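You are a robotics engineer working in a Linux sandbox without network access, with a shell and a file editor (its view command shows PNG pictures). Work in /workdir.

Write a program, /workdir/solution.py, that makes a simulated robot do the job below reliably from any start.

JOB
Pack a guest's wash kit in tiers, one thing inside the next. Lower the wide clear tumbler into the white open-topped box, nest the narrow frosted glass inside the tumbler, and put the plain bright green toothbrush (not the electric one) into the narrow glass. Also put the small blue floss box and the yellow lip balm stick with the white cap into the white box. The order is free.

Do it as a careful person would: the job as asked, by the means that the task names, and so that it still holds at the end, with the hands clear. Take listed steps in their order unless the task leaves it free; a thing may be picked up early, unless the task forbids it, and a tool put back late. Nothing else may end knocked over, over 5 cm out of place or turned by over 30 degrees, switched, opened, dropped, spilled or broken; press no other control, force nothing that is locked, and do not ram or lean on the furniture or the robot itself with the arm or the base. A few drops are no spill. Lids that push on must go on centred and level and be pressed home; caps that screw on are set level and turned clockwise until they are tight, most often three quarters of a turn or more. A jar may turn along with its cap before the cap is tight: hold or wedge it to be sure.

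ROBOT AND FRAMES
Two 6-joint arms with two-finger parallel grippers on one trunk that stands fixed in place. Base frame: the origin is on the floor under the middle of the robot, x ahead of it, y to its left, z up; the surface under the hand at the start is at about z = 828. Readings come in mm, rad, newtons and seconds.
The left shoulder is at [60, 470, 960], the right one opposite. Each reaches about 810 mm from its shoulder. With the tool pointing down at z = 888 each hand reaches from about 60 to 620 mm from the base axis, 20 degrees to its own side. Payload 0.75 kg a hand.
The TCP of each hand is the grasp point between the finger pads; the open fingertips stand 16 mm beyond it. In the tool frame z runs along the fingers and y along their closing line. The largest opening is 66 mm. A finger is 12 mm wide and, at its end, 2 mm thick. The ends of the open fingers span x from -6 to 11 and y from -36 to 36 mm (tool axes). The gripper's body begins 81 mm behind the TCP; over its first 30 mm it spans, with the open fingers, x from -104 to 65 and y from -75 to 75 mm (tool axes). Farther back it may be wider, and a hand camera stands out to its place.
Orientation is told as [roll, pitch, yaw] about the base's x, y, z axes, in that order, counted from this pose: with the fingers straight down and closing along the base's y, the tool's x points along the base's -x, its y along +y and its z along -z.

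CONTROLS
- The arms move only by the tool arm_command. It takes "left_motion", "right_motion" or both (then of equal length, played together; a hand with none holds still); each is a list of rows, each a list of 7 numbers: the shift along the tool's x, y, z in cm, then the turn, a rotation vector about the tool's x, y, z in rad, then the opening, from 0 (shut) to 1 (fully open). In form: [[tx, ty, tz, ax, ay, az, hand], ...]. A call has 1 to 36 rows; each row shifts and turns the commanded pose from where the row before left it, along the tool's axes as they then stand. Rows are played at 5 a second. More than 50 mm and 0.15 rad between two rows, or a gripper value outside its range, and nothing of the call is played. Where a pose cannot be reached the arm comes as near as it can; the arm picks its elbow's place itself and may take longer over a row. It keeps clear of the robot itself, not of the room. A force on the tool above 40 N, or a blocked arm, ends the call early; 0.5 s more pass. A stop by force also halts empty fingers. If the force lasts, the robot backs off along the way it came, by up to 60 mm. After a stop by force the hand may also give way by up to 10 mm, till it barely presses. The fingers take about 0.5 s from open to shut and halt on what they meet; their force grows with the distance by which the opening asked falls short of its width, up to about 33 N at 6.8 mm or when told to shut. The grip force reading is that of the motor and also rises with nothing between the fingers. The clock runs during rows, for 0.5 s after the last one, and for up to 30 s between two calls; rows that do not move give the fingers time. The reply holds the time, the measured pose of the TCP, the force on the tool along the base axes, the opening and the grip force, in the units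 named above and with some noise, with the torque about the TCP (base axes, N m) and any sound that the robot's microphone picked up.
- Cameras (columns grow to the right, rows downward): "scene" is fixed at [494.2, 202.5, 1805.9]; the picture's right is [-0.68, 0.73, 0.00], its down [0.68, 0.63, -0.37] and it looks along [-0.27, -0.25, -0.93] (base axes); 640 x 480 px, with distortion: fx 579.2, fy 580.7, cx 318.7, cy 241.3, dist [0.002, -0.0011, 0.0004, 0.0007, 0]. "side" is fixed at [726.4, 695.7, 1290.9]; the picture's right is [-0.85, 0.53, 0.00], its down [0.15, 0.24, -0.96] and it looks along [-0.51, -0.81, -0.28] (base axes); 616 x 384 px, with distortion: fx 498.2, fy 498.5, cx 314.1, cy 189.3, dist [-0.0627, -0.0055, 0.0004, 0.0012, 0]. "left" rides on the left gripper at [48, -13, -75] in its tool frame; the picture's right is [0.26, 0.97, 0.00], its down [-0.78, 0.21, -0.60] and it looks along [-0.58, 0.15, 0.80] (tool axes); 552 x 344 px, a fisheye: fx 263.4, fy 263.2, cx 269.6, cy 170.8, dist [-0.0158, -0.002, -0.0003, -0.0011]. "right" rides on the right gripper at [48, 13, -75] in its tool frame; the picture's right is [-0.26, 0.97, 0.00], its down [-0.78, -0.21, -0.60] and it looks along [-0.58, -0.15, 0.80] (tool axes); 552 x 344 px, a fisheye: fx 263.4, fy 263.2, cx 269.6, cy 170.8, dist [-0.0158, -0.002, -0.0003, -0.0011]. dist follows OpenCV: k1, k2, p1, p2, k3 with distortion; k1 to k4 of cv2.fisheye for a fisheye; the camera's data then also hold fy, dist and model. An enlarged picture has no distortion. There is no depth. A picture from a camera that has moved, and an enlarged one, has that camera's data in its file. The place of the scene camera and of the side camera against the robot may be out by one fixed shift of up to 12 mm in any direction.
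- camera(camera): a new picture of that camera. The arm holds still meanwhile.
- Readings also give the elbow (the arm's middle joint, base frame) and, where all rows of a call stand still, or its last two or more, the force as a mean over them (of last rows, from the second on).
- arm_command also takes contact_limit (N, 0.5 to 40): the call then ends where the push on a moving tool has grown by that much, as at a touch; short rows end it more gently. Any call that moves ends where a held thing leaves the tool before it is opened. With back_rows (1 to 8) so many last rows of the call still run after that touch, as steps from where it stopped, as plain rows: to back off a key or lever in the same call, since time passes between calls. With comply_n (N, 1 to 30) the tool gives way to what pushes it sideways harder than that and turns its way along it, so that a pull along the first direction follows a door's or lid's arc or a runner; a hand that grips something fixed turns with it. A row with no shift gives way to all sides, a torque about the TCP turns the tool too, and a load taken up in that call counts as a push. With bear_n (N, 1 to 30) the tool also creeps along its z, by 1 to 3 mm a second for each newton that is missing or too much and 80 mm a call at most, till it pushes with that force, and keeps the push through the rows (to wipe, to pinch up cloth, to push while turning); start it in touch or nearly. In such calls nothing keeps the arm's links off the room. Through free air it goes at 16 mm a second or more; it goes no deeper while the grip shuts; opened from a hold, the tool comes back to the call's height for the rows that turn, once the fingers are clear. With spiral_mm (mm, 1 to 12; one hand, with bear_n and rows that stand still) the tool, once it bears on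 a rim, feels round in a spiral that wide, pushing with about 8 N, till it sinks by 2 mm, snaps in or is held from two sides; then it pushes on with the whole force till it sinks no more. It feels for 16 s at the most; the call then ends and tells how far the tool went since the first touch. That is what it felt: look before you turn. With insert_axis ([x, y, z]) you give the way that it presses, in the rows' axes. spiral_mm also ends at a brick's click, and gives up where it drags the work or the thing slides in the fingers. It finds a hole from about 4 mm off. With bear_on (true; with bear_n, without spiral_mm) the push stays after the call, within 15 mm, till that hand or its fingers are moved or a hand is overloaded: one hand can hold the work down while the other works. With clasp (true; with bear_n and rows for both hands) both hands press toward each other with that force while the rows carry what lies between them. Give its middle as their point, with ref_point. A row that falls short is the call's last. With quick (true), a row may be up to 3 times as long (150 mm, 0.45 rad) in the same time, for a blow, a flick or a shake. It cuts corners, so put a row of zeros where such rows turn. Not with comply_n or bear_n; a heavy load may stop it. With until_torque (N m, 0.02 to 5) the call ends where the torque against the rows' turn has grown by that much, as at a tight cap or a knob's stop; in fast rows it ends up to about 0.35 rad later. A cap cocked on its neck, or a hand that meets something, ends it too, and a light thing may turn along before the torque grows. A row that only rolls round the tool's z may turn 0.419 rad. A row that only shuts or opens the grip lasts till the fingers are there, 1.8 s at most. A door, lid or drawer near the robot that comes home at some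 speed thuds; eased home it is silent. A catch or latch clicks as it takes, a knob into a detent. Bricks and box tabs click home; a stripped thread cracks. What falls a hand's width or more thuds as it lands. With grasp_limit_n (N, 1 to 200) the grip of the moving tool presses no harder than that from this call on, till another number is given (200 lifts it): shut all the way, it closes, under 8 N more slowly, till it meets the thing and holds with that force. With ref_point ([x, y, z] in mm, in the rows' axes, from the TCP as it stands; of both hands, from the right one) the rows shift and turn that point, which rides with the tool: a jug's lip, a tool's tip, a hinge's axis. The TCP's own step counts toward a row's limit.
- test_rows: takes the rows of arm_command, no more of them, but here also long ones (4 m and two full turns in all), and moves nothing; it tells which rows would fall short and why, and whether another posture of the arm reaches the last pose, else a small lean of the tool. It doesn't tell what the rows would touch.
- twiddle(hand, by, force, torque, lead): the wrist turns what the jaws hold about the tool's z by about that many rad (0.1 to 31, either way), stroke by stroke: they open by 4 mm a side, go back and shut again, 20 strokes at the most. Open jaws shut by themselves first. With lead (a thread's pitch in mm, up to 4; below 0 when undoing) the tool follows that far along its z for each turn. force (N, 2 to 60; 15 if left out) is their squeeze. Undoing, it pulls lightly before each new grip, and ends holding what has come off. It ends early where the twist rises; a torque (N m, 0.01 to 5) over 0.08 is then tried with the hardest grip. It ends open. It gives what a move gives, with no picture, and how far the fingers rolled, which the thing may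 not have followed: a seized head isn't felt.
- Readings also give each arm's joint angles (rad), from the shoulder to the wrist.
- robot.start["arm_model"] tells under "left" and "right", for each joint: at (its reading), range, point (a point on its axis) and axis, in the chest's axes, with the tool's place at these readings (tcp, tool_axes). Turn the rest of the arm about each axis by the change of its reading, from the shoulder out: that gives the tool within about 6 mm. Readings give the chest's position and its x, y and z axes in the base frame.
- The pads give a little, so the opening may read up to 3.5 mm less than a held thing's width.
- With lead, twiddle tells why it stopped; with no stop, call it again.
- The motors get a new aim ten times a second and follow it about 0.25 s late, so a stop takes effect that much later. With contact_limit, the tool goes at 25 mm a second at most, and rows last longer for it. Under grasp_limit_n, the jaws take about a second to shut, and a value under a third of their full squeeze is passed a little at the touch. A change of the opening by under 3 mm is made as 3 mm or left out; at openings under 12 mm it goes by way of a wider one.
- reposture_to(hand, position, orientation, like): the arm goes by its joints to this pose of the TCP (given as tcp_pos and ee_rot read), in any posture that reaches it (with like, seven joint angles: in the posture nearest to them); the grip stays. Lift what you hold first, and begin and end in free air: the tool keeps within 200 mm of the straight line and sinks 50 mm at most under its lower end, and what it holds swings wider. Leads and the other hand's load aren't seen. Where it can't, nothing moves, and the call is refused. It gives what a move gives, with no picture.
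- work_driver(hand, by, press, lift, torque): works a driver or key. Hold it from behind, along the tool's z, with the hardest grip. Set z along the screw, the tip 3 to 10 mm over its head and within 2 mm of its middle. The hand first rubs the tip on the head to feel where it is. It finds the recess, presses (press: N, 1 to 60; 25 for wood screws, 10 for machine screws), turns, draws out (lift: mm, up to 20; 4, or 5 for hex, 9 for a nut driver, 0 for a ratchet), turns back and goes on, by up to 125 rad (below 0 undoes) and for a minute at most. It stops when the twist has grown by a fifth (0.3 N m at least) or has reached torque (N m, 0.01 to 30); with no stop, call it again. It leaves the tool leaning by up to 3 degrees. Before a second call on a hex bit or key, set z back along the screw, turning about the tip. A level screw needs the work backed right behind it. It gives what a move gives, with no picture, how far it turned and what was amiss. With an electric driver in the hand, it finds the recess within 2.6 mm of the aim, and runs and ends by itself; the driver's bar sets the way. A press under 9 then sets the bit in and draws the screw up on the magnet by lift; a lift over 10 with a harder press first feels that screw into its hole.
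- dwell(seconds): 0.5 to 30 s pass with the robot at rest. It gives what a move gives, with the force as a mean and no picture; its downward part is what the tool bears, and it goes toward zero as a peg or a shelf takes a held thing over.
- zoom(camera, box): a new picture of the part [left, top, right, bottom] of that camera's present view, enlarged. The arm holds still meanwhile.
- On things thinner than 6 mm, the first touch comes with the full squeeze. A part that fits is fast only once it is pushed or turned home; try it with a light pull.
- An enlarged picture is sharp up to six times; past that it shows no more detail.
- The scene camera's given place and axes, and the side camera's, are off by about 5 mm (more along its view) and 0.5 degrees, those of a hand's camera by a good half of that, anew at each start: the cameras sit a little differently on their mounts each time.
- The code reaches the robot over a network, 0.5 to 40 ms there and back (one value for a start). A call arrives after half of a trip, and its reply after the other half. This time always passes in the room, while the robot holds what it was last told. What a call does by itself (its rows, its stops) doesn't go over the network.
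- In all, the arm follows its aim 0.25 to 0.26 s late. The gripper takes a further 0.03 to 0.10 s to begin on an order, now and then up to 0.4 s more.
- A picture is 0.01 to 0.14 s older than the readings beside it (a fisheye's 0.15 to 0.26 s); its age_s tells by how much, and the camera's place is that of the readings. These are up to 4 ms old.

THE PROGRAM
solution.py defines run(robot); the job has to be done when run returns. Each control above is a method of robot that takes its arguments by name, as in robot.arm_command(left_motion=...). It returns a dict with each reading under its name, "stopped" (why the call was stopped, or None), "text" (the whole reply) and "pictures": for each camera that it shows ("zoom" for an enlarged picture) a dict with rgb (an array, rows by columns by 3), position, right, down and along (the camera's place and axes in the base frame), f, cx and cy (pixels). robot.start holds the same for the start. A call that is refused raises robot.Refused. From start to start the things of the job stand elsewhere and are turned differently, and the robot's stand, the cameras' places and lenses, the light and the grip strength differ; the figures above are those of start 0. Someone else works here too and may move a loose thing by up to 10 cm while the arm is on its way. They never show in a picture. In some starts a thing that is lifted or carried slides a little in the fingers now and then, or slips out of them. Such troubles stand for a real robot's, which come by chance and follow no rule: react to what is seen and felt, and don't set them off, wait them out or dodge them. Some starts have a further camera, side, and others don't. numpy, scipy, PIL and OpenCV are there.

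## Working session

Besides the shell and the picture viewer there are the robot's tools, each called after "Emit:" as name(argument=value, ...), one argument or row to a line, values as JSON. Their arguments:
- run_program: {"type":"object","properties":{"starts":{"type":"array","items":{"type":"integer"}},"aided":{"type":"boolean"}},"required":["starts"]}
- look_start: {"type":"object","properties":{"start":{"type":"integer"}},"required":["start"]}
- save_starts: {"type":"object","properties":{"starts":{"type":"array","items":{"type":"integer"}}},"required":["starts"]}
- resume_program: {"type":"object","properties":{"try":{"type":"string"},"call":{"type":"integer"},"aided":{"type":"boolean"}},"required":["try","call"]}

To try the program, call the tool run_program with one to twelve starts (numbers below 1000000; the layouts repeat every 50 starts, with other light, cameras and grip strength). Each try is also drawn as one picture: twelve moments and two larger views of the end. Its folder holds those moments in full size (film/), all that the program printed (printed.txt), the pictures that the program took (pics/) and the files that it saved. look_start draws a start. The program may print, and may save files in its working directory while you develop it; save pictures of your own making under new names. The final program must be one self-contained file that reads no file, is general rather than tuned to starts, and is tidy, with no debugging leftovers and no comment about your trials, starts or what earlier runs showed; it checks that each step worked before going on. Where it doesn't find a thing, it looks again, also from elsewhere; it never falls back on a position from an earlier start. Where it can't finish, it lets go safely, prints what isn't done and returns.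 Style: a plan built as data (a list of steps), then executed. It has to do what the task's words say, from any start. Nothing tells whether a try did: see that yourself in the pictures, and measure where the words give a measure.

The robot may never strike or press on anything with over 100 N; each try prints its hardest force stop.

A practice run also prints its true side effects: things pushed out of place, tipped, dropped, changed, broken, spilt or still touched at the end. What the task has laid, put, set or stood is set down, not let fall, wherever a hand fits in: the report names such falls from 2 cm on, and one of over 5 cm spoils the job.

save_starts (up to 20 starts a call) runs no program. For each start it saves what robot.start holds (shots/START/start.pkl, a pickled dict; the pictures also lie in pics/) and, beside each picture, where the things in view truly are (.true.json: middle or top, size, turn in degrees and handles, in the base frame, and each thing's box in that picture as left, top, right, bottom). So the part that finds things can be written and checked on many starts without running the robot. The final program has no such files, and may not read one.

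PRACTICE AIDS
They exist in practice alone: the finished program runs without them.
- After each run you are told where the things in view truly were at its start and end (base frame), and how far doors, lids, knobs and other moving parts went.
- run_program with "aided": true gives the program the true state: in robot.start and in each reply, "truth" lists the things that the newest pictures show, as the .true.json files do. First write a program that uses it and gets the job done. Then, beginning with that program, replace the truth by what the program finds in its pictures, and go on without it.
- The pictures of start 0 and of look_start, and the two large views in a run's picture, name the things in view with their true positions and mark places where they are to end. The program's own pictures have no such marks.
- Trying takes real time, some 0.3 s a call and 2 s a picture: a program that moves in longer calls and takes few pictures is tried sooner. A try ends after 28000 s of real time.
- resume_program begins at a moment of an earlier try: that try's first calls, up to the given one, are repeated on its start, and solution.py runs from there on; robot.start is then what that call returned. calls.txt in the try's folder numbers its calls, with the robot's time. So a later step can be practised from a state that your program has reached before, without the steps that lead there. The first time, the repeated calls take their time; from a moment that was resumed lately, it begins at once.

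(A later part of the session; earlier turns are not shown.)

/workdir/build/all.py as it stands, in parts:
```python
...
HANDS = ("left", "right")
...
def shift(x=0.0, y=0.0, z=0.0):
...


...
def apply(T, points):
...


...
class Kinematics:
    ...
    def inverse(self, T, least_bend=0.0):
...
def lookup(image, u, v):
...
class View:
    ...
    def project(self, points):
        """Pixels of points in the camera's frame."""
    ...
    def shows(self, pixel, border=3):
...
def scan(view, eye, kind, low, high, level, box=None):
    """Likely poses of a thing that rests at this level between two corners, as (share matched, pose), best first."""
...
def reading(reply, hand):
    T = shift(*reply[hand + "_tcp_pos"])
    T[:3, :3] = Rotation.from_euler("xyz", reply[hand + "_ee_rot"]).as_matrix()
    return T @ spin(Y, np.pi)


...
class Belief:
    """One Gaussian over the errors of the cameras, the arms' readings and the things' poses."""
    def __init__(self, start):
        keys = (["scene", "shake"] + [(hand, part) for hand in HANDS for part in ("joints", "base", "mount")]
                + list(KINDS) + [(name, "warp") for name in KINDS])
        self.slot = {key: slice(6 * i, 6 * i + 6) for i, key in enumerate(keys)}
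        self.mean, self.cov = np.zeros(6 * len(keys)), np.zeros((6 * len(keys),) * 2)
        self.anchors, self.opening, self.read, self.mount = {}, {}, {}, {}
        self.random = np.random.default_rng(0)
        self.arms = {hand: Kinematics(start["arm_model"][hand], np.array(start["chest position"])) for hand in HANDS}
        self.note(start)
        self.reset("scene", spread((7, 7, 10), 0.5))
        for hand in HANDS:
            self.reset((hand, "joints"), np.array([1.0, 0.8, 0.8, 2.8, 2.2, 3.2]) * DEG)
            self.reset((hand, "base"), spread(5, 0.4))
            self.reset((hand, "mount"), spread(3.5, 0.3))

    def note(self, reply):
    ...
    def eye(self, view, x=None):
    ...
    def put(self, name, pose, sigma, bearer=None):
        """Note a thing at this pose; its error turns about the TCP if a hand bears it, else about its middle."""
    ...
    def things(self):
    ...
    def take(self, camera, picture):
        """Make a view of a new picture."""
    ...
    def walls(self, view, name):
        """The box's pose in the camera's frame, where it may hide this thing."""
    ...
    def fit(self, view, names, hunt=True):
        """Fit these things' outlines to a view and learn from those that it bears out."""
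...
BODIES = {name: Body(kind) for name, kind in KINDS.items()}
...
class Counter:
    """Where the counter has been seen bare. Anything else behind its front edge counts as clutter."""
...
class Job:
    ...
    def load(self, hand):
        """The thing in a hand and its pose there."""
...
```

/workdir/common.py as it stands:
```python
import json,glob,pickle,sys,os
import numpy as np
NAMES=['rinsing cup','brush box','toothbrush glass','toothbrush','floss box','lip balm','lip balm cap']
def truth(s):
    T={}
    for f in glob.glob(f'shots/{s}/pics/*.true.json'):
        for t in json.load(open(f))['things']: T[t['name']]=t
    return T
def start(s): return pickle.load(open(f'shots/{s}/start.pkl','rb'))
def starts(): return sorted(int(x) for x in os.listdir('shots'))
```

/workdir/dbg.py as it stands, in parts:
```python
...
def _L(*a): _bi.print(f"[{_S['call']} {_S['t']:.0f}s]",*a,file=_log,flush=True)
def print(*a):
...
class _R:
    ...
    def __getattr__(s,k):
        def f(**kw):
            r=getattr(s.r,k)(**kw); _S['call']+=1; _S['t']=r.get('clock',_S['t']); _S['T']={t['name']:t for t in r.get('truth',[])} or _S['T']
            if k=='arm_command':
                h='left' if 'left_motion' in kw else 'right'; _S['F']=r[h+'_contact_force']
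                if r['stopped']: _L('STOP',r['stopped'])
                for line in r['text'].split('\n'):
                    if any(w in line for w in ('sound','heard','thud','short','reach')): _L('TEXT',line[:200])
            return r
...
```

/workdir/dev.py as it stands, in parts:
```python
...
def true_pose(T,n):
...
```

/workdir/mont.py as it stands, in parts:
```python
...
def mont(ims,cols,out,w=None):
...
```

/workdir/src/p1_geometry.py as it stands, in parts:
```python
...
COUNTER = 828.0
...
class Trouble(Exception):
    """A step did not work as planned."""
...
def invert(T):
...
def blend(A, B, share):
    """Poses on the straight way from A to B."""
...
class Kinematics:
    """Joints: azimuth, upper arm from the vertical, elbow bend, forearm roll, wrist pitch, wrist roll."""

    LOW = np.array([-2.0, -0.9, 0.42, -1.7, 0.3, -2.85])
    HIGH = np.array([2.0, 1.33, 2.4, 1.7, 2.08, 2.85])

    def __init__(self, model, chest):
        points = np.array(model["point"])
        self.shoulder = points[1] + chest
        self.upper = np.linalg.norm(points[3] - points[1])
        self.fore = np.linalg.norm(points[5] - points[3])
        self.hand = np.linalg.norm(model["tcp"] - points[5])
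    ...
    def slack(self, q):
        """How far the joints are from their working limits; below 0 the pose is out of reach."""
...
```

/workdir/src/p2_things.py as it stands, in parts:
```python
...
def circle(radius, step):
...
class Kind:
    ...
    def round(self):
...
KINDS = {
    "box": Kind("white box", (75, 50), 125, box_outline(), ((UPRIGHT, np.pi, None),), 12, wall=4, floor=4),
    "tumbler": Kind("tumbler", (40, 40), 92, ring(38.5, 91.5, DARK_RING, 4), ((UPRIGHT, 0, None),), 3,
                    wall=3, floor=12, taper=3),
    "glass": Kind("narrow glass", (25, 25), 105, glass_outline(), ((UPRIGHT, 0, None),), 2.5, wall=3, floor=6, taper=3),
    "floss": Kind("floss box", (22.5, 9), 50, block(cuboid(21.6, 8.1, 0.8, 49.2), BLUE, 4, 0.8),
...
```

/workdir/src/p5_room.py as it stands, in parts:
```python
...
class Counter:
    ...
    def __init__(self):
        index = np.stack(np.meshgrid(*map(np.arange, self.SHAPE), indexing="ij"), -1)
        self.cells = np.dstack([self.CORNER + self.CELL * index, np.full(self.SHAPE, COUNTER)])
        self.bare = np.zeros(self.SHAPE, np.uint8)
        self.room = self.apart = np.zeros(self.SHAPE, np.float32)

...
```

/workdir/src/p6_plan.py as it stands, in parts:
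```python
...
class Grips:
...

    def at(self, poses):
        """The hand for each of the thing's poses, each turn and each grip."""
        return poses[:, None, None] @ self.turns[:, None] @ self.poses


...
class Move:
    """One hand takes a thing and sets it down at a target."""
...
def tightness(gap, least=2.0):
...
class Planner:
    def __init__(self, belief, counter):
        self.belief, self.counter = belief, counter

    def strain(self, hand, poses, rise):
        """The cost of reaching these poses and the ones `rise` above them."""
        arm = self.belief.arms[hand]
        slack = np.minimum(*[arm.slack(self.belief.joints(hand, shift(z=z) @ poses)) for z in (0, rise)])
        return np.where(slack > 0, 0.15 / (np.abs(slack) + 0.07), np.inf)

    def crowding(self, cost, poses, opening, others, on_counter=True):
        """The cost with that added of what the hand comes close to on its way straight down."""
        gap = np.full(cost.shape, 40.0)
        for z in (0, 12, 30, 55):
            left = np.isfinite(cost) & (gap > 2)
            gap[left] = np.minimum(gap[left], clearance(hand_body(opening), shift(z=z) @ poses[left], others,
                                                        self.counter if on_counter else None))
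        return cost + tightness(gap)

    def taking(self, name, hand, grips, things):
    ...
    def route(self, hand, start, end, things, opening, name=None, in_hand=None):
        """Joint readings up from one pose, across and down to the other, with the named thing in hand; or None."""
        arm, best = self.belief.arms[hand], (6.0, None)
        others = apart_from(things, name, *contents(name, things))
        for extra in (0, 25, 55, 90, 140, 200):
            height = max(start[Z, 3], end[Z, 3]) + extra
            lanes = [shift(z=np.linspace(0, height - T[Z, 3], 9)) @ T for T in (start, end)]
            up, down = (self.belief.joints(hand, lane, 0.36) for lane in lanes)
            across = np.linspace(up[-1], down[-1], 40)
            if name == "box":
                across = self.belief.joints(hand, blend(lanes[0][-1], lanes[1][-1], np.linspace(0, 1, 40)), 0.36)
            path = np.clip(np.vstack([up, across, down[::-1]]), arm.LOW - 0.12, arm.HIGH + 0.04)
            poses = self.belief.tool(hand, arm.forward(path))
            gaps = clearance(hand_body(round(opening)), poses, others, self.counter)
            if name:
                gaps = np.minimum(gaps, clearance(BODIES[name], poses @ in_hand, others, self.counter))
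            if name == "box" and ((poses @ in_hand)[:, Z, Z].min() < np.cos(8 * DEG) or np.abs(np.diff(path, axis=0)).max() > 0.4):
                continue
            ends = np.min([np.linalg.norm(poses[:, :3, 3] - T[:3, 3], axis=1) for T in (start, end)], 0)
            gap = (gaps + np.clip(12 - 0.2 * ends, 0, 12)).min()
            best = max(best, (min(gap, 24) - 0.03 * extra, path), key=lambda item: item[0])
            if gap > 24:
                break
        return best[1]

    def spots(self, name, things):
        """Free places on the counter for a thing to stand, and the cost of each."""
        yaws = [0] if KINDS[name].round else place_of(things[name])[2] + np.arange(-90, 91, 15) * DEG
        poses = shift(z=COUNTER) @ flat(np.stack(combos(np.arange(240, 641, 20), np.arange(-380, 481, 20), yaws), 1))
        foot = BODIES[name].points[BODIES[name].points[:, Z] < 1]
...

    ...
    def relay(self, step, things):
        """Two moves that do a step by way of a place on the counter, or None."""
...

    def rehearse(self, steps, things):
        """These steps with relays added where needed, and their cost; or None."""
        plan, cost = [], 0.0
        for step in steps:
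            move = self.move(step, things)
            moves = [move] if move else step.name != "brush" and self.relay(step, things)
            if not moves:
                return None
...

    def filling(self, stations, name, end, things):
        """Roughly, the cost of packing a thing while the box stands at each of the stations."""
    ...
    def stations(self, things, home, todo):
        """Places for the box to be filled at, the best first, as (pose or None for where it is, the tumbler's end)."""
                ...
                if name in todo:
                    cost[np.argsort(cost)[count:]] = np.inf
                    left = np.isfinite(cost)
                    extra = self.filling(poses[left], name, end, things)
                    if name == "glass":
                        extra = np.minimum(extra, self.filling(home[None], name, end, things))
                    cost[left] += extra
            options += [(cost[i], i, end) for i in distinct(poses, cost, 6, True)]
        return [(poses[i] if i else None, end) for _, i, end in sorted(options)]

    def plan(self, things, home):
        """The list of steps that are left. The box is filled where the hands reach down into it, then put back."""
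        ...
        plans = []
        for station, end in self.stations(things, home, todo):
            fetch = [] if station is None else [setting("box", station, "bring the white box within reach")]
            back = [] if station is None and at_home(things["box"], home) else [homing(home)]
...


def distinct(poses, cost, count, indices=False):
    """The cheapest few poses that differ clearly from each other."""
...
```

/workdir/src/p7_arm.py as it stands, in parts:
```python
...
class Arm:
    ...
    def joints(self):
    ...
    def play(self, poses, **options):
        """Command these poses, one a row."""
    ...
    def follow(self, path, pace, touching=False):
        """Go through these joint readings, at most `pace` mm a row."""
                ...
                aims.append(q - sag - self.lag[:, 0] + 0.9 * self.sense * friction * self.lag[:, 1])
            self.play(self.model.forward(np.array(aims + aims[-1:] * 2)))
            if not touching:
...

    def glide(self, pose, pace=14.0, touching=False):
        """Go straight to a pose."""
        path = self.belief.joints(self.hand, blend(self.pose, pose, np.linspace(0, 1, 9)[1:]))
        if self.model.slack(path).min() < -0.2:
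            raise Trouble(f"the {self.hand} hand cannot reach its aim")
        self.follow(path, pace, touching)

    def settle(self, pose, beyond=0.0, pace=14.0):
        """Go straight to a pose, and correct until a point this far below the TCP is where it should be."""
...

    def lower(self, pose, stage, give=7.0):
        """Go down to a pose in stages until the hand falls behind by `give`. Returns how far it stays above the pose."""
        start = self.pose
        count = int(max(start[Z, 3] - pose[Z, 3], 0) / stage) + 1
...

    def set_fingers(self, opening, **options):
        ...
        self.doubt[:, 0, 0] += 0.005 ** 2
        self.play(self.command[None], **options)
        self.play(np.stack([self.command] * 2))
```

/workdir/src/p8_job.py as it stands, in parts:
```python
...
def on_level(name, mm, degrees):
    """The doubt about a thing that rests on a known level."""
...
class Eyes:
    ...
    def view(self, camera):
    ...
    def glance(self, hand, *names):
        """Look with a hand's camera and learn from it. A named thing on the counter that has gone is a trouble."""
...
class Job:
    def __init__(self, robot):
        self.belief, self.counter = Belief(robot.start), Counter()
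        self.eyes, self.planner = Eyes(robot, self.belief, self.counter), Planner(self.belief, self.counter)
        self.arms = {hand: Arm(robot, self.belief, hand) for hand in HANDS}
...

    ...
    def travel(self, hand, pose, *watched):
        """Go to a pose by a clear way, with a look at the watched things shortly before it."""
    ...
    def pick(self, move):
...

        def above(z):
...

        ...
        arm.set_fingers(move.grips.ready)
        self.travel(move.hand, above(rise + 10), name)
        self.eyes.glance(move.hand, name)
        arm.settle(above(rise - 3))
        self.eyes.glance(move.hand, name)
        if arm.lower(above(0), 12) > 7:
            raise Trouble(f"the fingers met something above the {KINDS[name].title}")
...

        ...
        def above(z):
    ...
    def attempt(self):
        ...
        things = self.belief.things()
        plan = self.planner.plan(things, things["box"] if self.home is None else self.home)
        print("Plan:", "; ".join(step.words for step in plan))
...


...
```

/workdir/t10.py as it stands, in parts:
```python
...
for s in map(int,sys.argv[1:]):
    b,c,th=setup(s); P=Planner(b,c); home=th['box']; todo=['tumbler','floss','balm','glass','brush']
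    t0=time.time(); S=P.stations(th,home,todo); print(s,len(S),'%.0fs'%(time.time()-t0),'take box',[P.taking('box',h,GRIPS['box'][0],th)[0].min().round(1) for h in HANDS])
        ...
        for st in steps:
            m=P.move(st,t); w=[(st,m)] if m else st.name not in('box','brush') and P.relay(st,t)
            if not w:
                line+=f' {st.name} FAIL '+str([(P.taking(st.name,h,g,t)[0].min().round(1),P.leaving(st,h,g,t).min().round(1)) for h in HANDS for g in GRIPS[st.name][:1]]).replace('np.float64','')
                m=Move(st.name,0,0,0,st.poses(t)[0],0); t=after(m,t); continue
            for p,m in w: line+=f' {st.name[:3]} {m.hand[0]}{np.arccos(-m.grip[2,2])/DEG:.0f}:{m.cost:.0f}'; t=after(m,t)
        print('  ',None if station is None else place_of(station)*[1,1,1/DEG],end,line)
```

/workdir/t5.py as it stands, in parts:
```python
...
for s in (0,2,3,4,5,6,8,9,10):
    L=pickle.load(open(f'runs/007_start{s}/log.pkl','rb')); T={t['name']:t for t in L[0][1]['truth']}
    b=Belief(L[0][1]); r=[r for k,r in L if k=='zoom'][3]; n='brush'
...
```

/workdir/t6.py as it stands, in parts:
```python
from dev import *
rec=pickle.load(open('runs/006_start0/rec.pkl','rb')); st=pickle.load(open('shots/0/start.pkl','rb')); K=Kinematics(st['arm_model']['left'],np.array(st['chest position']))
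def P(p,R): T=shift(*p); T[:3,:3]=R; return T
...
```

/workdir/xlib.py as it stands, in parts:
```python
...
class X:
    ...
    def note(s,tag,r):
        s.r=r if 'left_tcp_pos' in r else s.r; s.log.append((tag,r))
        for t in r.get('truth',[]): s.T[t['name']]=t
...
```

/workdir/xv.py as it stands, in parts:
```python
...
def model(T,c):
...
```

Emit:
run_program(
  starts=[12,14],
  aided=true,
)

```text
start 12: the program ran to its end; ended at 664 s after 412 calls; force stops 1, the hardest at 40 N; side effects: brush box was pushed out of place; brush box is still touched; rinse cup does not stay where it was left; floss2 does not stay where it was left; balm1/cap does not stay where it was left; brush box does not stay where it was left; picture: runs/010_start12/film.png
truly, at the start (base frame, mm): rinsing cup middle [356.0, -31.0, 874.0], turned -126.0 degrees; brush box middle [513.0, -63.0, 890.0], turned -60.0 degrees; toothbrush glass middle [561.0, -216.0, 881.0], turned 126.0 degrees; toothbrush middle [284.0, -120.0, 833.0], turned -90.0 degrees; floss box middle [285.0, 56.0, 853.0], turned 33.0 degrees; lip balm middle [330.0, -210.0, 856.0], turned -90.0 degrees; lip balm cap middle [330.0, -210.0, 881.0], turned -90.0 degrees; ultraviolet box lid middle [584.0, 370.0, 885.0], turned to -0.0 degrees (shut 0.0, open 100.0); battery tester test button middle [546.0, 566.0, 851.0], slid to -0.0 (shut 0.0, open 3.0); ultraviolet box start button middle [513.0, 290.0, 861.0], slid to -0.0 (shut 0.0, open 3.0); ultraviolet box middle [566.0, 370.0, 853.0], turned -90.0 degrees; rechargeable battery middle [530.0, 650.0, 853.0], turned -80.0 degrees; battery tester middle [580.0, 570.0, 848.0], turned -84.0 degrees; rechargeable battery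 middle [550.0, 685.0, 853.0], turned -80.0 degrees; soap dispenser pump middle [638.0, 170.0, 988.0], slid to -0.0 (shut 0.0, open 14.0)
truly, at the end (base frame, mm): rinsing cup middle [498.0, -41.0, 903.0], turned -19.0 degrees; brush box middle [514.0, -59.0, 915.0], turned -60.0 degrees; toothbrush glass middle [561.0, -216.0, 881.0], turned 126.0 degrees; toothbrush middle [284.0, -120.0, 833.0], turned -90.0 degrees; floss box middle [555.0, -85.0, 882.0], turned 119.0 degrees; lip balm middle [544.0, -107.0, 884.0], turned 98.0 degrees; lip balm cap middle [544.0, -107.0, 910.0], turned 98.0 degrees; soap bar middle [670.0, -50.0, 841.0], turned -70.0 degrees; basin plug middle [650.0, 70.0, 841.0], turned -90.0 degrees; cleaning sponge middle [550.0, 140.0, 843.0]; soap dispenser pump middle [638.0, 170.0, 988.0], slid to -0.0 (shut 0.0, open 14.0); soap dispenser middle [650.0, 170.0, 895.0], turned -90.0 degrees; ultraviolet box start button middle [513.0, 290.0, 861.0], slid to -0.0 (shut 0.0, open 3.0); hair clay jar middle [802.0, -152.0, 1245.0], turned -98.0 degrees; toiletry tray middle [860.0, -135.0, 1224.0], turned -90.0 degrees; ultraviolet box lid middle [584.0, 370.0, 885.0], turned to -0.0 degrees (shut 0.0, open 100.0)
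truly, parts that move: ultraviolet box lid turns from 0 (shut) to 100 (open) degrees: -0 at the start, -0 to -0 on the way, -0 at the end; battery tester test button slides from 0 (shut) to 3 (open) mm: -0 at the start, -0 to -0 on the way, -0 at the end; ultraviolet box start button slides from 0 (shut) to 3 (open) mm: -0 at the start, -0 to -0 on the way, -0 at the end; soap dispenser pump slides from 0 (shut) to 14 (open) mm: -0 at the start, -0 to -0 on the way, -0 at the end; basin tap lever turns from 0 (shut) to 26 (open) degrees: -0 at the start, -0 to -0 on the way, -0 at the end; battery charger power switch turns from 0 (shut) to 12 (open) degrees: -0 at the start, -0 to -0 on the way, -0 at the end
[289] Trouble: no hand can put the white box back
[412] Trouble: the left arm stopped: stopped in row 4 (left hand): the force on the tool passed its limit at 40 N (the readings are from after the stop); the commanded pose is now the measured one
[412] Trouble: the left hand cannot reach its aim
[412] Trouble: the left hand cannot reach its aim
[412] Trouble: the left hand cannot reach its aim
[412] Trouble: the left hand cannot reach its aim
[412] Trouble: the left hand cannot reach its aim
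[412] Trouble: the left hand cannot reach its aim
[412] Trouble: the left hand cannot reach its aim
[412] Trouble: the left hand cannot reach its aim

start 14: the program ran to its end; ended at 372 s after 224 calls; force stops 1, the hardest at 40 N; side effects: brush glass is still touched; picture: runs/010_start14/film.png
truly, at the start (base frame, mm): rinsing cup middle [400.0, 255.0, 874.0], turned 44.0 degrees; brush box middle [355.0, 82.0, 890.0], turned -21.0 degrees; toothbrush glass middle [590.0, -97.0, 881.0], turned -47.0 degrees; toothbrush middle [284.0, -20.0, 833.0], turned -90.0 degrees; floss box middle [251.0, 316.0, 853.0], turned 170.0 degrees; lip balm middle [330.0, -110.0, 856.0], turned -90.0 degrees; lip balm cap middle [330.0, -110.0, 881.0], turned -90.0 degrees; soap dispenser pump middle [638.0, 270.0, 988.0], slid to -0.0 (shut 0.0, open 14.0); cleaning sponge middle [550.0, 240.0, 843.0]; ultraviolet box start button middle [513.0, 390.0, 861.0], slid to -0.0 (shut 0.0, open 3.0)
truly, at the end (base frame, mm): rinsing cup middle [377.0, 69.0, 878.0], turned 114.0 degrees; brush box middle [355.0, 82.0, 890.0], turned -21.0 degrees; toothbrush glass middle [553.0, -85.0, 1070.0], turned -41.0 degrees; toothbrush middle [284.0, -20.0, 833.0], turned -90.0 degrees; floss box middle [308.0, 77.0, 857.0], turned 157.0 degrees; lip balm middle [309.0, 99.0, 860.0], turned 101.0 degrees; hair wax jar middle [800.0, -121.0, 1244.0], turned -98.0 degrees; hair clay jar middle [802.0, -52.0, 1245.0], turned -98.0 degrees; hair wax jar lid middle [800.0, -121.0, 1270.0], turned -98.0 degrees; hair clay jar lid middle [802.0, -52.0, 1272.0], turned -98.0 degrees; cotton bud pot middle [800.0, -205.0, 1249.0], turned -85.0 degrees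; roll-on deodorant middle [780.0, -259.0, 1255.0], turned -98.0 degrees; cotton bud pot lid middle [800.0, -205.0, 1284.0], turned -85.0 degrees; toiletry tray middle [860.0, -35.0, 1224.0], turned -90.0 degrees; soap bar middle [670.0, 50.0, 841.0], turned -70.0 degrees; roll-on deodorant cap middle [780.0, -259.0, 1291.0], turned -98.0 degrees
truly, parts that move: soap dispenser pump slides from 0 (shut) to 14 (open) mm: -0 at the start, -0 to -0 on the way, -0 at the end; ultraviolet box start button slides from 0 (shut) to 3 (open) mm: -0 at the start, -0 to -0 on the way, -0 at the end; ultraviolet box lid turns from 0 (shut) to 100 (open) degrees: -0 at the start, -0 to -0 on the way, -0 at the end; battery tester test button slides from 0 (shut) to 3 (open) mm: -0 at the start, -0 to -0 on the way, -0 at the end; basin tap lever turns from 0 (shut) to 26 (open) degrees: -0 at the start, -0 to -0 on the way, -0 at the end; middle vanity drawer slides from 0 (shut) to 350 (open) mm: 0 at the start, 0 to 0 on the way, 0 at the end
[224] Trouble: the right arm stopped: stopped in row 19 (right hand): the force on the tool passed its limit at 40 N (the readings are from after the stop); the commanded pose is now the measured one
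[224] Trouble: the right hand cannot reach its aim
[224] Trouble: the right hand cannot reach its aim
[224] Trouble: the right hand cannot reach its aim
[224] Trouble: the right hand cannot reach its aim
[224] Trouble: the right hand cannot reach its aim
[224] Trouble: the right hand cannot reach its aim
[224] Trouble: the right hand cannot reach its aim
[224] Trouble: the right hand cannot reach its aim
[224] Trouble: the right hand cannot reach its aim
```

```bash
cd /workdir/runs/010_start14; grep -v "fit [lrs]" log.txt | cut -c1-170 | head -70; tail -22 log.txt | head -12 | cut -c1-200;  cd ../010_start12; grep -E "PICK|PLACE|>>|STOP|END" log.txt | cut -c1-200 | head -24; grep -B12 STOP log.txt | cut -c1-200
```

```text
[33 59s] >> Plan: put the tumbler into the white box; put the floss box into the white box; pass the lip balm on by way of the counter; put the lip balm into the white bo
[33 59s] PICK tumbler left lean 0 cost 2.8 from [404.9 253.6 828. ] to [383.1  71.2 832. ]
[35 68s]   fingers 29 -> 29.1
[40 76s]   settle [ 0.6 -0.5  1. ] 0.2
[44 81s]   lower [0.1 0.1 1. ] F [2.3, -0.6, 5.9]
[45 82s]   settle [-0.2 -0.2  0.6] 0.5
[47 84s]   fingers 0 -> 3.6
[49 86s] PLACE put the tumbler into the white box
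[56 102s]   settle [-0.1 -0.1  0.4] 0.2
[58 103s]   settle [0.3 0.6 1. ] 0.4
[62 108s]   lower [ 0.1 -0.4  1.6] F [13.0, -18.6, 4.8]
[63 110s]   settle [ 0.4 -0.4  0.9] 0.2
[67 117s]   lower [ 0.1 -0.7  0. ] F [1.5, -3.5, 3.6]
[70 121s]   lower [ 0.6 -1.4  6.1] F [0.9, -1.6, 7.8]
[72 123s]   fingers 15 -> 15.4
[74 125s] PICK floss left lean 0 cost 6.6 from [255.4 315.7 828. ] to [310.9  76.8 841. ]
[76 128s]   fingers 44 -> 44.5
[81 136s]   settle [-0.4 -0.7  1.1] 0.4
[85 141s]   lower [ 0.8 -0.9  1. ] F [0.9, -2.5, 7.0]
[86 142s]   settle [-0.3  0.4 -0.4] 0.3
[88 145s]   fingers 0 -> 17.1
[90 147s] PLACE put the floss box into the white box
[98 161s]   settle [ 0.6  0.3 -1.1] 0.2
[101 164s]   settle [-0.8 -0.6  0.2] 0.2
[105 169s]   lower [ 0.9 -0.3  2.3] F [3.2, -1.4, 6.3]
[107 172s]   settle [-0.1  0.3 -0.3] 0.2
[111 179s]   lower [ 0.3 -0.8  2.6] F [0.7, -3.4, 5.1]
[115 184s]   lower [0.7 0.  2.5] F [2.9, -3.0, 10.5]
[117 186s]   fingers 24 -> 24.1
[119 190s] PICK balm right lean 0 cost 1.4 from [ 332.7 -111.3  828. ] to [260. -60. 828.]
[122 199s]   fingers 44 -> 44.0
[128 210s]   settle [-0.4  0.3 -0.6] 0.3
[132 214s]   lower [-0.1  0.1  2.6] F [1.0, 2.6, 6.2]
[133 216s]   settle [-0.1 -0.4 -1.2] 0.2
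[135 219s]   fingers 0 -> 16.8
[137 221s] PLACE pass the lip balm on by way of the counter
[144 229s]   settle [-0.2 -0.  -0.1] 0.1
[146 231s]   settle [ 0.1  0.  -0.2] 0.3
[148 234s]   lower [0.8 0.3 1.2] F [0.5, 1.2, 5.7]
[152 240s]   lower [1.7 2.1 4.6] F [5.7, 7.9, 15.3]
[154 242s]   fingers 44 -> 44.2
[156 244s] PICK balm left lean 10 cost 4.3 from [261.6 -57.6 828. ] to [313.3  99.3 832. ]
[160 255s]   fingers 44 -> 44.2
[167 273s]   settle [-0.3  0.2 -0.4] 0.1
[171 277s]   lower [-0.5  0.2 -0.1] F [0.7, -6.4, 5.7]
[174 281s]   settle [0.  0.  0.9] 0.3
[176 284s]   fingers 0 -> 17.1
[178 286s] PLACE put the lip balm into the white box
[186 310s]   settle [ 0.3  0.3 -1.2] 0.2
[188 312s]   settle [-0.2 -0.3  1.3] 0.2
[192 317s]   lower [0.7 0.3 2. ] F [13.4, -17.5, 5.5]
[193 319s]   settle [ 0.1  0.3 -1.4] 0.1
[197 326s]   lower [-0.5 -0.2  1.8] F [1.2, -4.2, 6.1]
[201 331s]   lower [ 0.3 -0.   3.9] F [2.4, -4.4, 13.5]
[203 333s]   fingers 24 -> 24.1
[205 336s] PICK glass right lean 40 cost 8.3 from [593.8 -98.8 828. ] to [380.5  68.2 844. ]
[208 345s]   fingers 66.0 -> 66.1
[214 357s]   settle [-1.   0.5 -0.7] 0.3
[218 362s]   lower [-0.3  0.7  2.1] F [3.1, 3.6, 6.8]
[219 363s]   settle [0.3 0.2 0.8] 0.4
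[221 366s]   fingers 0 -> 46.2
[223 368s] PLACE put the narrow glass into the tumbler
[224 372s] STOP stopped in row 19 (right hand): the force on the tool passed its limit at 40 N (the readings are from after the stop); the commanded pose is now the measu
[224 372s] >> Trouble: the right arm stopped: stopped in row 19 (right hand): the force on the tool passed its limit at 40 N (the readings are from after the stop); the c
[224 372s] >> Trouble: the right hand cannot reach its aim
[224 372s] >> Trouble: the right hand cannot reach its aim
[224 372s] >> Trouble: the right hand cannot reach its aim
[224 372s] >> Trouble: the right hand cannot reach its aim
[224 372s] >> Trouble: the right hand cannot reach its aim
[224 372s] >> Trouble: the right hand cannot reach its aim
[208 345s]   fingers 66.0 -> 66.1
[210 352s]   fit r gla:0.4/1.00 jump 2.0 
[212 354s]   fit r gla:1.0/0.91 jump 0.8 
[214 357s]   settle [-1.   0.5 -0.7] 0.3
[215 357s]   fit r gla:1.0/0.95 jump 0.3 
[218 362s]   lower [-0.3  0.7  2.1] F [3.1, 3.6, 6.8]
[219 363s]   settle [0.3 0.2 0.8] 0.4
[221 366s]   fingers 0 -> 46.2
[223 368s]   fit r gla:1.0/0.61 jump 0.6  held [ 592.2 -100.4  907.4] tilt 0.3 true [588.0, -99.0, 906.0] 1
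[223 368s] PLACE put the narrow glass into the tumbler
[224 372s] STOP stopped in row 19 (right hand): the force on the tool passed its limit at 40 N (the readings are from after the stop); the commanded pose is now the measured one
[224 372s] >> Trouble: the right arm stopped: stopped in row 19 (right hand): the force on the tool passed its limit at 40 N (the readings are from after the stop); the commanded pose is now the measu
[30 56s] >> Plan: bring the white box within reach; put the tumbler into the white box; put the floss box into the white box; pass the lip balm on by way of the counter; put the lip balm into the whit
[30 56s] PICK box right lean 40 cost 2.8 from [515.9 -63.3 828. ] to [400. 120. 828.]
[54 98s] PLACE bring the white box within reach
[71 125s] PICK tumbler left lean 10 cost 3.4 from [360.1 -31.3 828. ] to [401.  148.7 832. ]
[93 162s] PLACE put the tumbler into the white box
[122 209s] PICK floss left lean 0 cost 7.0 from [289.1  56.1 828. ] to [421.3  79.1 841. ]
[138 230s] PLACE put the floss box into the white box
[165 272s] PICK balm right lean 10 cost 1.4 from [ 333.3 -210.5  828. ] to [320.   0. 828.]
[186 309s] PLACE pass the lip balm on by way of the counter
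[203 335s] PICK balm left lean 20 cost 4.2 from [319.3   1.2 828. ] to [400.6  67.2 832. ]
[223 370s] PLACE put the lip balm into the white box
[247 411s] PICK box left lean 30 cost 2.7 from [401.3 123.4 828. ] to [400.  40. 828.]
[268 444s] PLACE pass the white box on by way of the counter
[289 472s] >> Trouble: no hand can put the white box back
[295 481s] >> Plan: bring the white box within reach; pass the white box on by way of the counter; put the white box back; put the narrow glass into the tumbler; put the toothbrush into the narrow gla
[295 481s] PICK box left lean 30 cost 2.8 from [400.3  39.4 828. ] to [380.  40. 828.]
[319 527s] PLACE bring the white box within reach
[338 554s] PICK box left lean 20 cost 2.4 from [380.4  39.8 828. ] to [360.  60. 828.]
[360 585s] PLACE pass the white box on by way of the counter
[377 613s] PICK box left lean 50 cost 6.7 from [361.1  59.4 828. ] to [516.5 -63.  828. ]
[404 648s] PLACE put the white box back
[412 664s] STOP stopped in row 4 (left hand): the force on the tool passed its limit at 40 N (the readings are from after the stop); the commanded pose is now the measured one
[412 664s] >> Trouble: the left arm stopped: stopped in row 4 (left hand): the force on the tool passed its limit at 40 N (the readings are from after the stop); the commanded pose is now the measured
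[412 664s] >> Trouble: the left hand cannot reach its aim
[388 625s]   fit s gla:1.0/0.91 jump 0.1 
[398 641s]   lower [0.8 0.2 1.5] F [3.5, -1.5, 5.3]
[399 642s]   settle [0.4 0.1 0.3] 0.3
[401 644s]   fingers 0 -> 3.5
[403 648s]   fit l gla:1.0/0.09! jump 0.0  held [360.7  63.  990.7] tilt 1.2 true [356.0, 61.0, 990.0] 1
[403 648s]   fit l  jump 0.0  held [360.7  63.  990.7] tilt 1.2 true [356.0, 61.0, 990.0] 1
[404 648s]   fit s gla:1.0/0.93 jump 0.1 
[404 648s] PLACE put the white box back
[406 655s]   fit l  jump 0.0  held [495.9 -49.3 990. ] tilt 0.3 true [493.0, -48.0, 989.0] 1
[406 655s]   fit l box:0.2/0.32? jump 0.0  held [495.9 -49.3 990. ] tilt 0.3 true [493.0, -48.0, 989.0] 1
[408 658s]   fit l box:0.2/0.43? jump 0.0  held [515.8 -61.3 944.6] tilt 0.7 true [513.0, -60.0, 944.0] 2
[408 658s]   fit l box:0.2/0.43? jump 0.0  held [515.8 -61.3 944.6] tilt 0.7 true [513.0, -60.0, 944.0] 2
[412 664s] STOP stopped in row 4 (left hand): the force on the tool passed its limit at 40 N (the readings are from after the stop); the commanded pose is now the measured one
```

View /workdir/runs/010_start14/film.png

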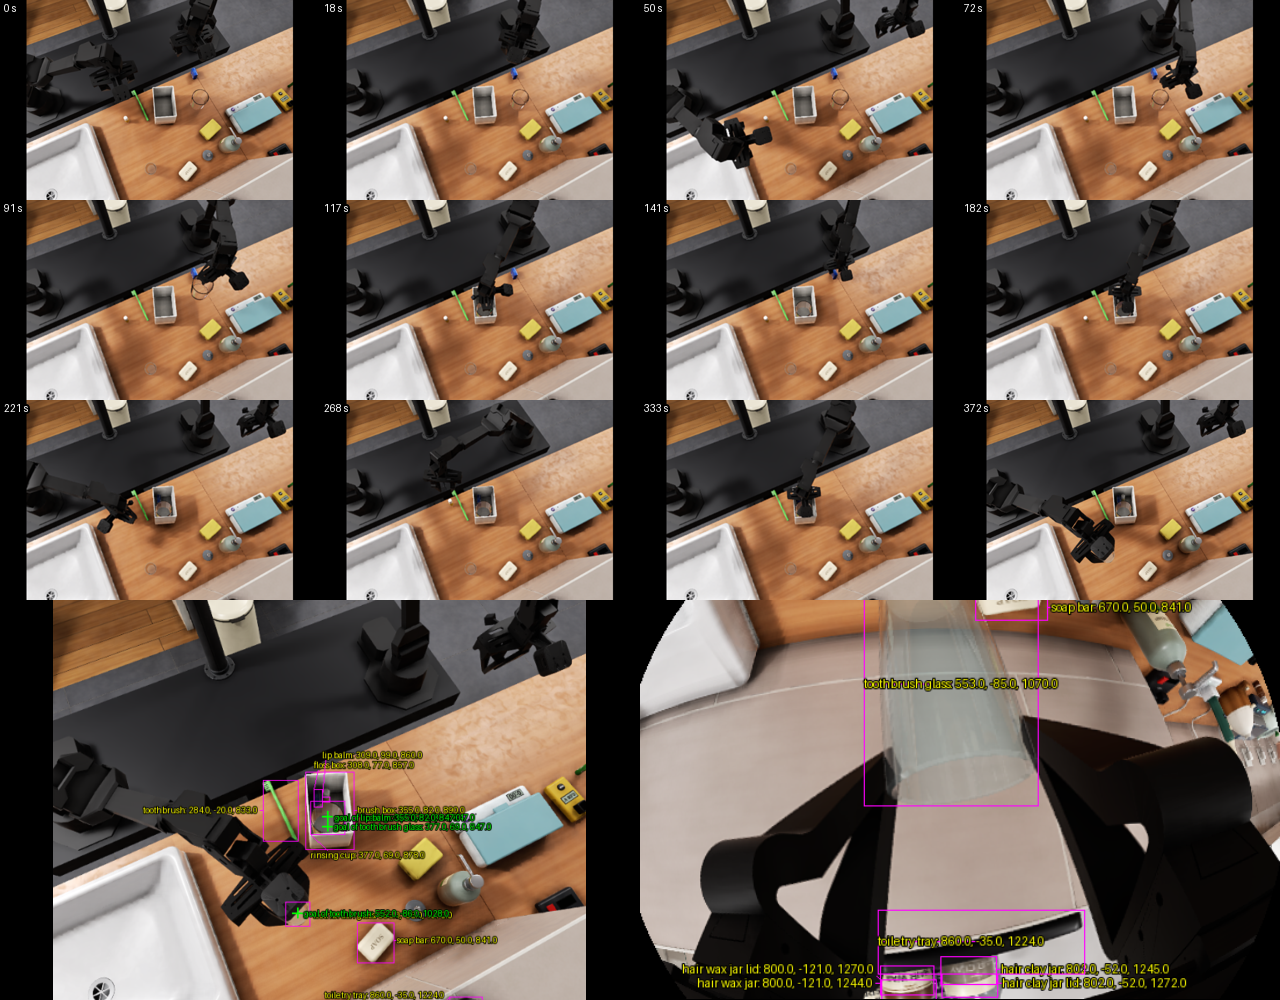

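```bash
cd /workdir; cat > t11.py <<'E'
from dev import *
D=[]
for f in glob.glob('runs/00[4567]_start*/log.pkl'):
    L=pickle.load(open(f,'rb')); b=Belief(L[0][1]); prev=L[0][1]
    for k,r in L[1:]:
        if 'left_tcp_pos' not in r: continue
        for h in HANDS:
            if np.abs(np.subtract(r[h+'_tcp_pos'],prev[h+'_tcp_pos'])).max()>5:
                q=b.arms[h].inverse(reading(r,h)); D.append([*q,np.linalg.norm(r[h+'_contact_force'])])
        prev=r
for p,R,j,(pm,Rm),F,t,st in pickle.load(open('runs/006_start0/rec.pkl','rb')):
    T=shift(*pm); T[:3,:3]=Rm; D.append([*b.arms['left'].inverse(T),np.linalg.norm(F)])
D=np.array(D)
for lo in np.arange(0.1,1.8,0.1):
    m=(D[:,2]>=lo)&(D[:,2]<lo+.1)
    if m.any(): print('%.1f'%lo,m.sum(),np.percentile(D[m,6],[50,90,100]))
print(b.arms['left'].__dict__, L[0][1]['arm_model']['left']['range'])
E
python3 t11.py
```

```text
0.1 1 [19.34 19.34 19.34]
0.2 1 [30.62 30.62 30.62]
0.3 18 [30.82 35.69 36.78]
0.4 18 [31.81 34.58 36.1 ]
0.5 17 [30.33 33.22 34.03]
0.6 52 [27.48 30.66 31.6 ]
0.7 32 [24.59 28.55 30.63]
0.8 78 [22.68 27.7  29.49]
0.9 91 [19.41 25.77 28.11]
1.0 28 [18.73 23.16 26.5 ]
1.1 92 [17.32 21.91 22.65]
1.2 85 [17.04 21.   23.04]
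1.3 16 [17.57 19.75 22.54]
1.4 70 [10.48 17.39 20.06]
1.5 16 [15.66 17.82 17.96]
1.6 22 [14.46 16.48 17.19]
1.7 98 [12.46 15.12 17.57]
{'shoulder': array([ 60.2, 469.9, 960. ]), 'upper': np.float64(305.81106912602104), 'fore': np.float64(300.10013328887413), 'hand': np.float64(199.80925904471994)} [[-3.05433, 3.05433], [-1.81514, 1.22173], [0.0, 0.0], [0.03491, 3.10669], [-3.05433, 3.05433], [-1.8326, 2.19911], [-3.05433, 3.05433]]
```

```bash
cd /workdir; tail -1 runs/010_start12/log.txt runs/010_start14/log.txt 2>/dev/null; grep -h END runs/010*/log.txt; cat > t12.py <<'E'
from t9 import *
def load(f):
    d=pickle.load(open(f,'rb')); b=Belief(start(0)); b.mean=d['mean']; c=Counter(); c.__dict__.update(d['counter'])
    for h in HANDS: b.arms[h].__dict__.update(d['arms'][h])
    return b,c,d['things'],d['home']
def draw(c,th):
    im=cv2.cvtColor(cv2.resize(c.bare*120+(c.apart>0).astype(np.uint8)*60,None,fx=4,fy=4,interpolation=0),cv2.COLOR_GRAY2BGR)
    for n,T in th.items():
        for p in (apply(T,BODIES[n].points)[:,:2]-c.CORNER)/5*4+2: cv2.circle(im,(int(p[1]),int(p[0])),1,(0,200,255),-1)
    return im[::-1,::-1].copy()
if __name__=='__main__':
    ims=[]
    for f in sys.argv[1:]:
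        b,c,th,home=load(f); ims.append(draw(c,th))
    mont(ims,2,'v/a.png',800)
E
python3 t12.py runs/010_start12/plan030.pkl runs/010_start14/plan033.pkl
```

```text
[412 664s] END real 1872 cpu 51
[224 372s] END real 1051 cpu 24
```

View /workdir/v/a.png

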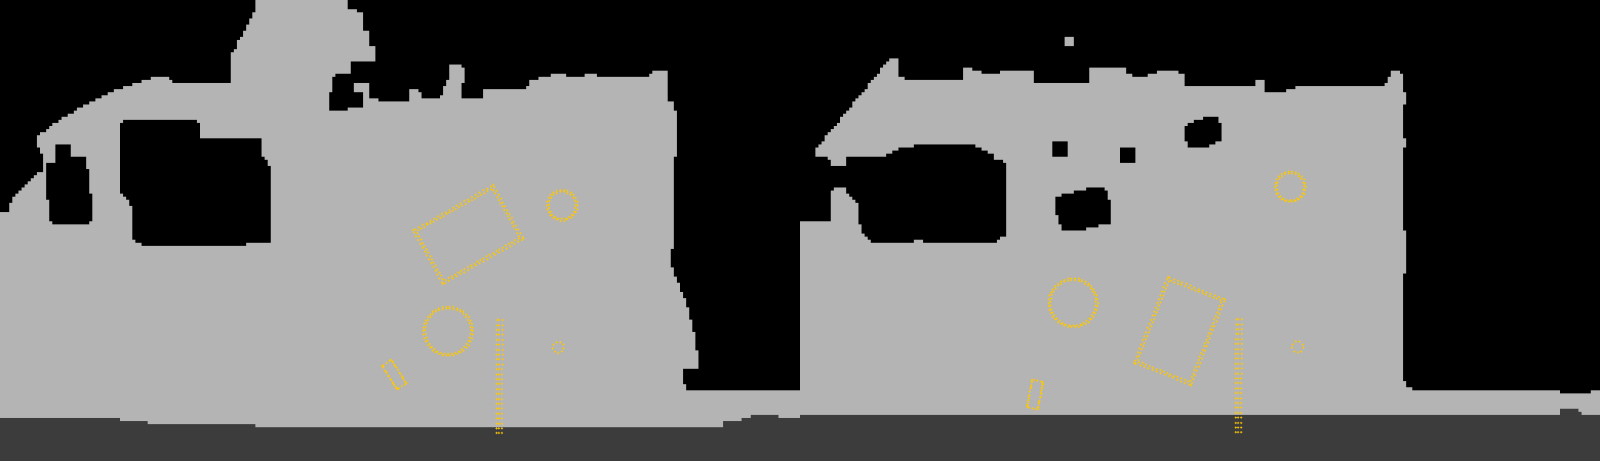

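```bash
cd /workdir; python3 - <<'E'
s=open('src/p5_room.py').read()
a=s.index('        self.bare = np.zeros(self.SHAPE, np.uint8)'); b=s.index('    def at(self')
s=s[:a]+'''        self.wood, self.other, self.covered = np.zeros((3,) + self.SHAPE)
        self.room = self.apart = np.zeros(self.SHAPE, np.float32)

    def add(self, view, eye, things):
        """Let a view vote on each cell that neither the robot nor one of these things hides."""
        hidden, to_camera = np.zeros_like(view.wood), invert(eye)
        for name, pose in things.items():
            points = apply(to_camera @ pose, BODIES[name].points)
            if points[:, Z].min() > 0:
                hull = cv2.convexHull(np.round(view.project(points)).astype(np.int32))
                cv2.fillConvexPoly(hidden, hull, 1.0)
                cv2.polylines(hidden, [hull], True, 1.0, 5)
        points = apply(to_camera, self.cells)
        pixel = view.project(points)
        steepness = (eye[Z, 3] - COUNTER) / np.linalg.norm(points, axis=-1)
        wood, black, hidden = (lookup(image, pixel[..., 0], pixel[..., 1]) for image in (view.wood, view.black, hidden))
        weight = view.shows(pixel) * np.clip(steepness - 0.55, 0, 1)
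        self.covered += weight * hidden
        weight = weight * (hidden < 0.5) * (black < 0.5)
        self.wood += weight * wood
        self.other += weight * (1 - wood)
        bare = (self.wood + 0.02 * self.covered > 0.6 * self.other).astype(np.uint8)
        bare = cv2.morphologyEx(cv2.morphologyEx(bare, cv2.MORPH_CLOSE, np.ones((3, 3))), cv2.MORPH_OPEN, np.ones((3, 3)))
        wide = bare.sum(0) > 25
        front = int(np.median(bare.argmax(0)[wide])) if wide.any() else 0
        bare[:front] = 0
        self.room = self.CELL * (cv2.distanceTransform(bare, cv2.DIST_L2, 5) - 0.5)
        bare[:front + 4] = 1
        self.apart = self.CELL * (cv2.distanceTransform(bare, cv2.DIST_L2, 5) - 0.5)

'''+s[b:]
open('src/p5_room.py','w').write(s)

s=open('src/p1_geometry.py').read()
s=s.replace("LOW = np.array([-2.0, -0.9, 0.42,","LOW = np.array([-2.0, -0.9, 0.58,")
open('src/p1_geometry.py','w').write(s)

s=open('src/p6_plan.py').read()
s=s.replace('''    def __init__(self, belief, counter):
        self.belief, self.counter = belief, counter
''','''    """Chooses grips, ways and places. With `caution` at 1 it leaves room for what later pictures will correct."""

    def __init__(self, belief, counter, caution):
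        self.belief, self.counter, self.caution = belief, counter, caution
''')
s=s.replace("return np.where(slack > 0, 0.15 / (np.abs(slack) + 0.07), np.inf)","return np.where(slack > 0.1 * self.caution - 0.07, 0.2 / np.maximum(slack + 0.08, 0.01), np.inf)")
s=s.replace("return cost + tightness(gap)\n","return cost + tightness(gap, 1.2 + 1.6 * self.caution)\n").replace("left = np.isfinite(cost) & (gap > 2)","left = np.isfinite(cost) & (gap > 1.2)")
s=s.replace("arm, best = self.belief.arms[hand], (6.0, None)","arm, best = self.belief.arms[hand], (2.0 + 6 * self.caution, None)")
s=s.replace('''            up, down = (self.belief.joints(hand, lane, 0.36) for lane in lanes)
''','''            up, down = (self.belief.joints(hand, lane, self.least_bend(hand, lane)) for lane in lanes)
''').replace('''np.linspace(0, 1, 40)), 0.36)''','''np.linspace(0, 1, 40)), np.minimum(across[:, 2], 0.8))''')
s=s.replace('''    def spots(self''','''    def least_bend(self, hand, lane):
        """On the way up a stretched arm draws in, as its friction would else read as a great force."""
        bend = self.belief.joints(hand, lane[0])[2] + self.belief.mean[self.belief.slot[hand, "joints"]][2]
        return np.minimum(bend + 0.005 * (lane[:, Z, 3] - lane[0, Z, 3]), 0.8)

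    def spots(self''')
s=s.replace('''            move = self.move(step, things)
            moves = [move] if move else step.name != "brush" and self.relay(step, things)
''','''            moves = self.moves(step, things)
''').replace('''    def rehearse(self''','''    def moves(self, step, things):
        move = self.move(step, things)
        return [move] if move else step.name != "brush" and self.relay(step, things)

    def rehearse(self''')
s=s.replace('''        for station, end in self.stations(things, home, todo):
''','''        for station, end in self.stations(things, home, todo) if set(todo) - {"brush"} else [(None, 1)]:
''')
s=s.replace('''            options += [(cost[i], i, end) for i in distinct(poses, cost, 6, True)]''','''            options += [(cost[i], i, end) for i in distinct(poses, cost, 8, True)]''')
s=s.replace('''                    cost[np.argsort(cost)[count:]] = np.inf
''','''                    cost[1 + np.argsort(cost[1:])[count:]] = np.inf
''')
s=s.replace('''extra = np.minimum(extra, self.filling(home[None], name, end, things))''','''extra = np.minimum(extra, self.filling(home[None], name, end, things) + 1)''')
open('src/p6_plan.py','w').write(s)

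s=open('src/p7_arm.py').read()
s=s.replace('''        path = self.belief.joints(self.hand, blend(self.pose, pose, np.linspace(0, 1, 9)[1:]))
        if self.model.slack(path).min() < -0.2:
            raise Trouble(f"the {self.hand} hand cannot reach its aim")
        self.follow(path, pace, touching)
''','''        path = self.belief.joints(self.hand, blend(self.pose, pose, np.linspace(0, 1, 9)[1:]), 0.42)
        self.follow(np.clip(path, self.model.LOW - 0.2, self.model.HIGH + 0.07), pace, touching)
''').replace('"""Go straight to a pose."""','"""Go straight to a pose, or as near as the joints allow."""')
s=s.replace('''                break

    def lower''','''                break
        if np.linalg.norm(miss[:3]) > 6:
            raise Trouble(f"the {self.hand} hand does not get to its aim")

    def lower''')
s=s.replace('''        self.play(self.command[None], **options)
        self.play(np.stack([self.command] * 2))''','''        self.play(np.stack([self.command] * 3), **options)''')
s=s.replace("aims + aims[-1:] * 2","aims + aims[-1:]")
open('src/p7_arm.py','w').write(s)

s=open('src/p8_job.py').read()
s=s.replace("Planner(self.belief, self.counter)","Planner(self.belief, self.counter, 0)")
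s=s.replace("plan = self.planner.plan(things,","plan = Planner(self.belief, self.counter, 1).plan(things,")
s=s.replace('''        self.travel(move.hand, above(rise + 10), name)
        self.eyes.glance(move.hand, name)
        arm.settle(above(rise - 3))
        self.eyes.glance(move.hand, name)
        if arm.lower(above(0), 12) > 7:''','''        self.travel(move.hand, above(rise + 4), name)
        self.eyes.glance(move.hand, name)
        arm.settle(above(rise - 3))
        self.eyes.glance(move.hand, name)
        if arm.lower(above(0), 18) > 8:''')
open('src/p8_job.py','w').write(s)
s=open('t9.py').read()
s=s.replace("P=Planner(b,c);","P=Planner(b,c,1);")
open('t9.py','w').write(s)
s=open('t10.py').read()
s=s.replace("P=Planner(b,c);","P=Planner(b,c,1);").replace("w=[(st,m)] if m else st.name not in('box','brush') and P.relay(st,t)","w=P.moves(st,t)").replace("Move(st.name,","Move(st,").replace("for p,m in w","for m in w")
open('t10.py','w').write(s)
s=open('t12.py').read()
s=s.replace("c.bare*120","(c.room>0).astype(np.uint8)*120")
open('t12.py','w').write(s)
s=open('dbg.py').read()
s=s.replace("""_S['F']=r[h+'_contact_force']
""","""_S['F']=r[h+'_contact_force']
                if np.linalg.norm(_S['F'])>33: _L('  force',_S['F'],'bend',r[h+'_joint angles'][3])
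""")
open('dbg.py','w').write(s)
E
cat > t13.py <<'E'
from t12 import *
ims=[]
for s in map(int,sys.argv[1:]):
    L=pickle.load(open(f'runs/007_start{s}/log.pkl','rb')); T={t['name']:t for t in L[0][1]['truth']}
    b=Belief(L[0][1]); c=Counter()
    for h in HANDS: b.fit(b.take(h,L[0][1]['pictures'][h]),['fingers'])
    for n,r in zip(['box','tumbler','glass','brush','floss','balm'],[r for k,r in L if k=='zoom']):
        v=b.take('scene',r['pictures']['zoom']); cc=(true_pose(T,n)@KINDS[n].middle)[:2,3]
        F=scan(v,b.eye(v),KINDS[n],cc-30,cc+30,828,b.walls(v,n)); b.put(n,F[0][1],on_level(n,30,15)); b.fit(v,[n],False)
    k=0
    for tag,r in L:
        if tag=='go': b.note(r)
        if tag=='cam':
            h=list(r['pictures'])[0]; v=b.take(h,r['pictures'][h]); k+=1
            if k in (5,6,10,11,12): continue
            if h!='scene': b.fit(v,list(KINDS))
            c.add(v,b.eye(v),b.things())
    ims.append(draw(c,b.things()))
mont(ims,3,'v/a.png',600)
E
python3 t13.py 0 1 2 4 6 7
```

```text
(no output)
```

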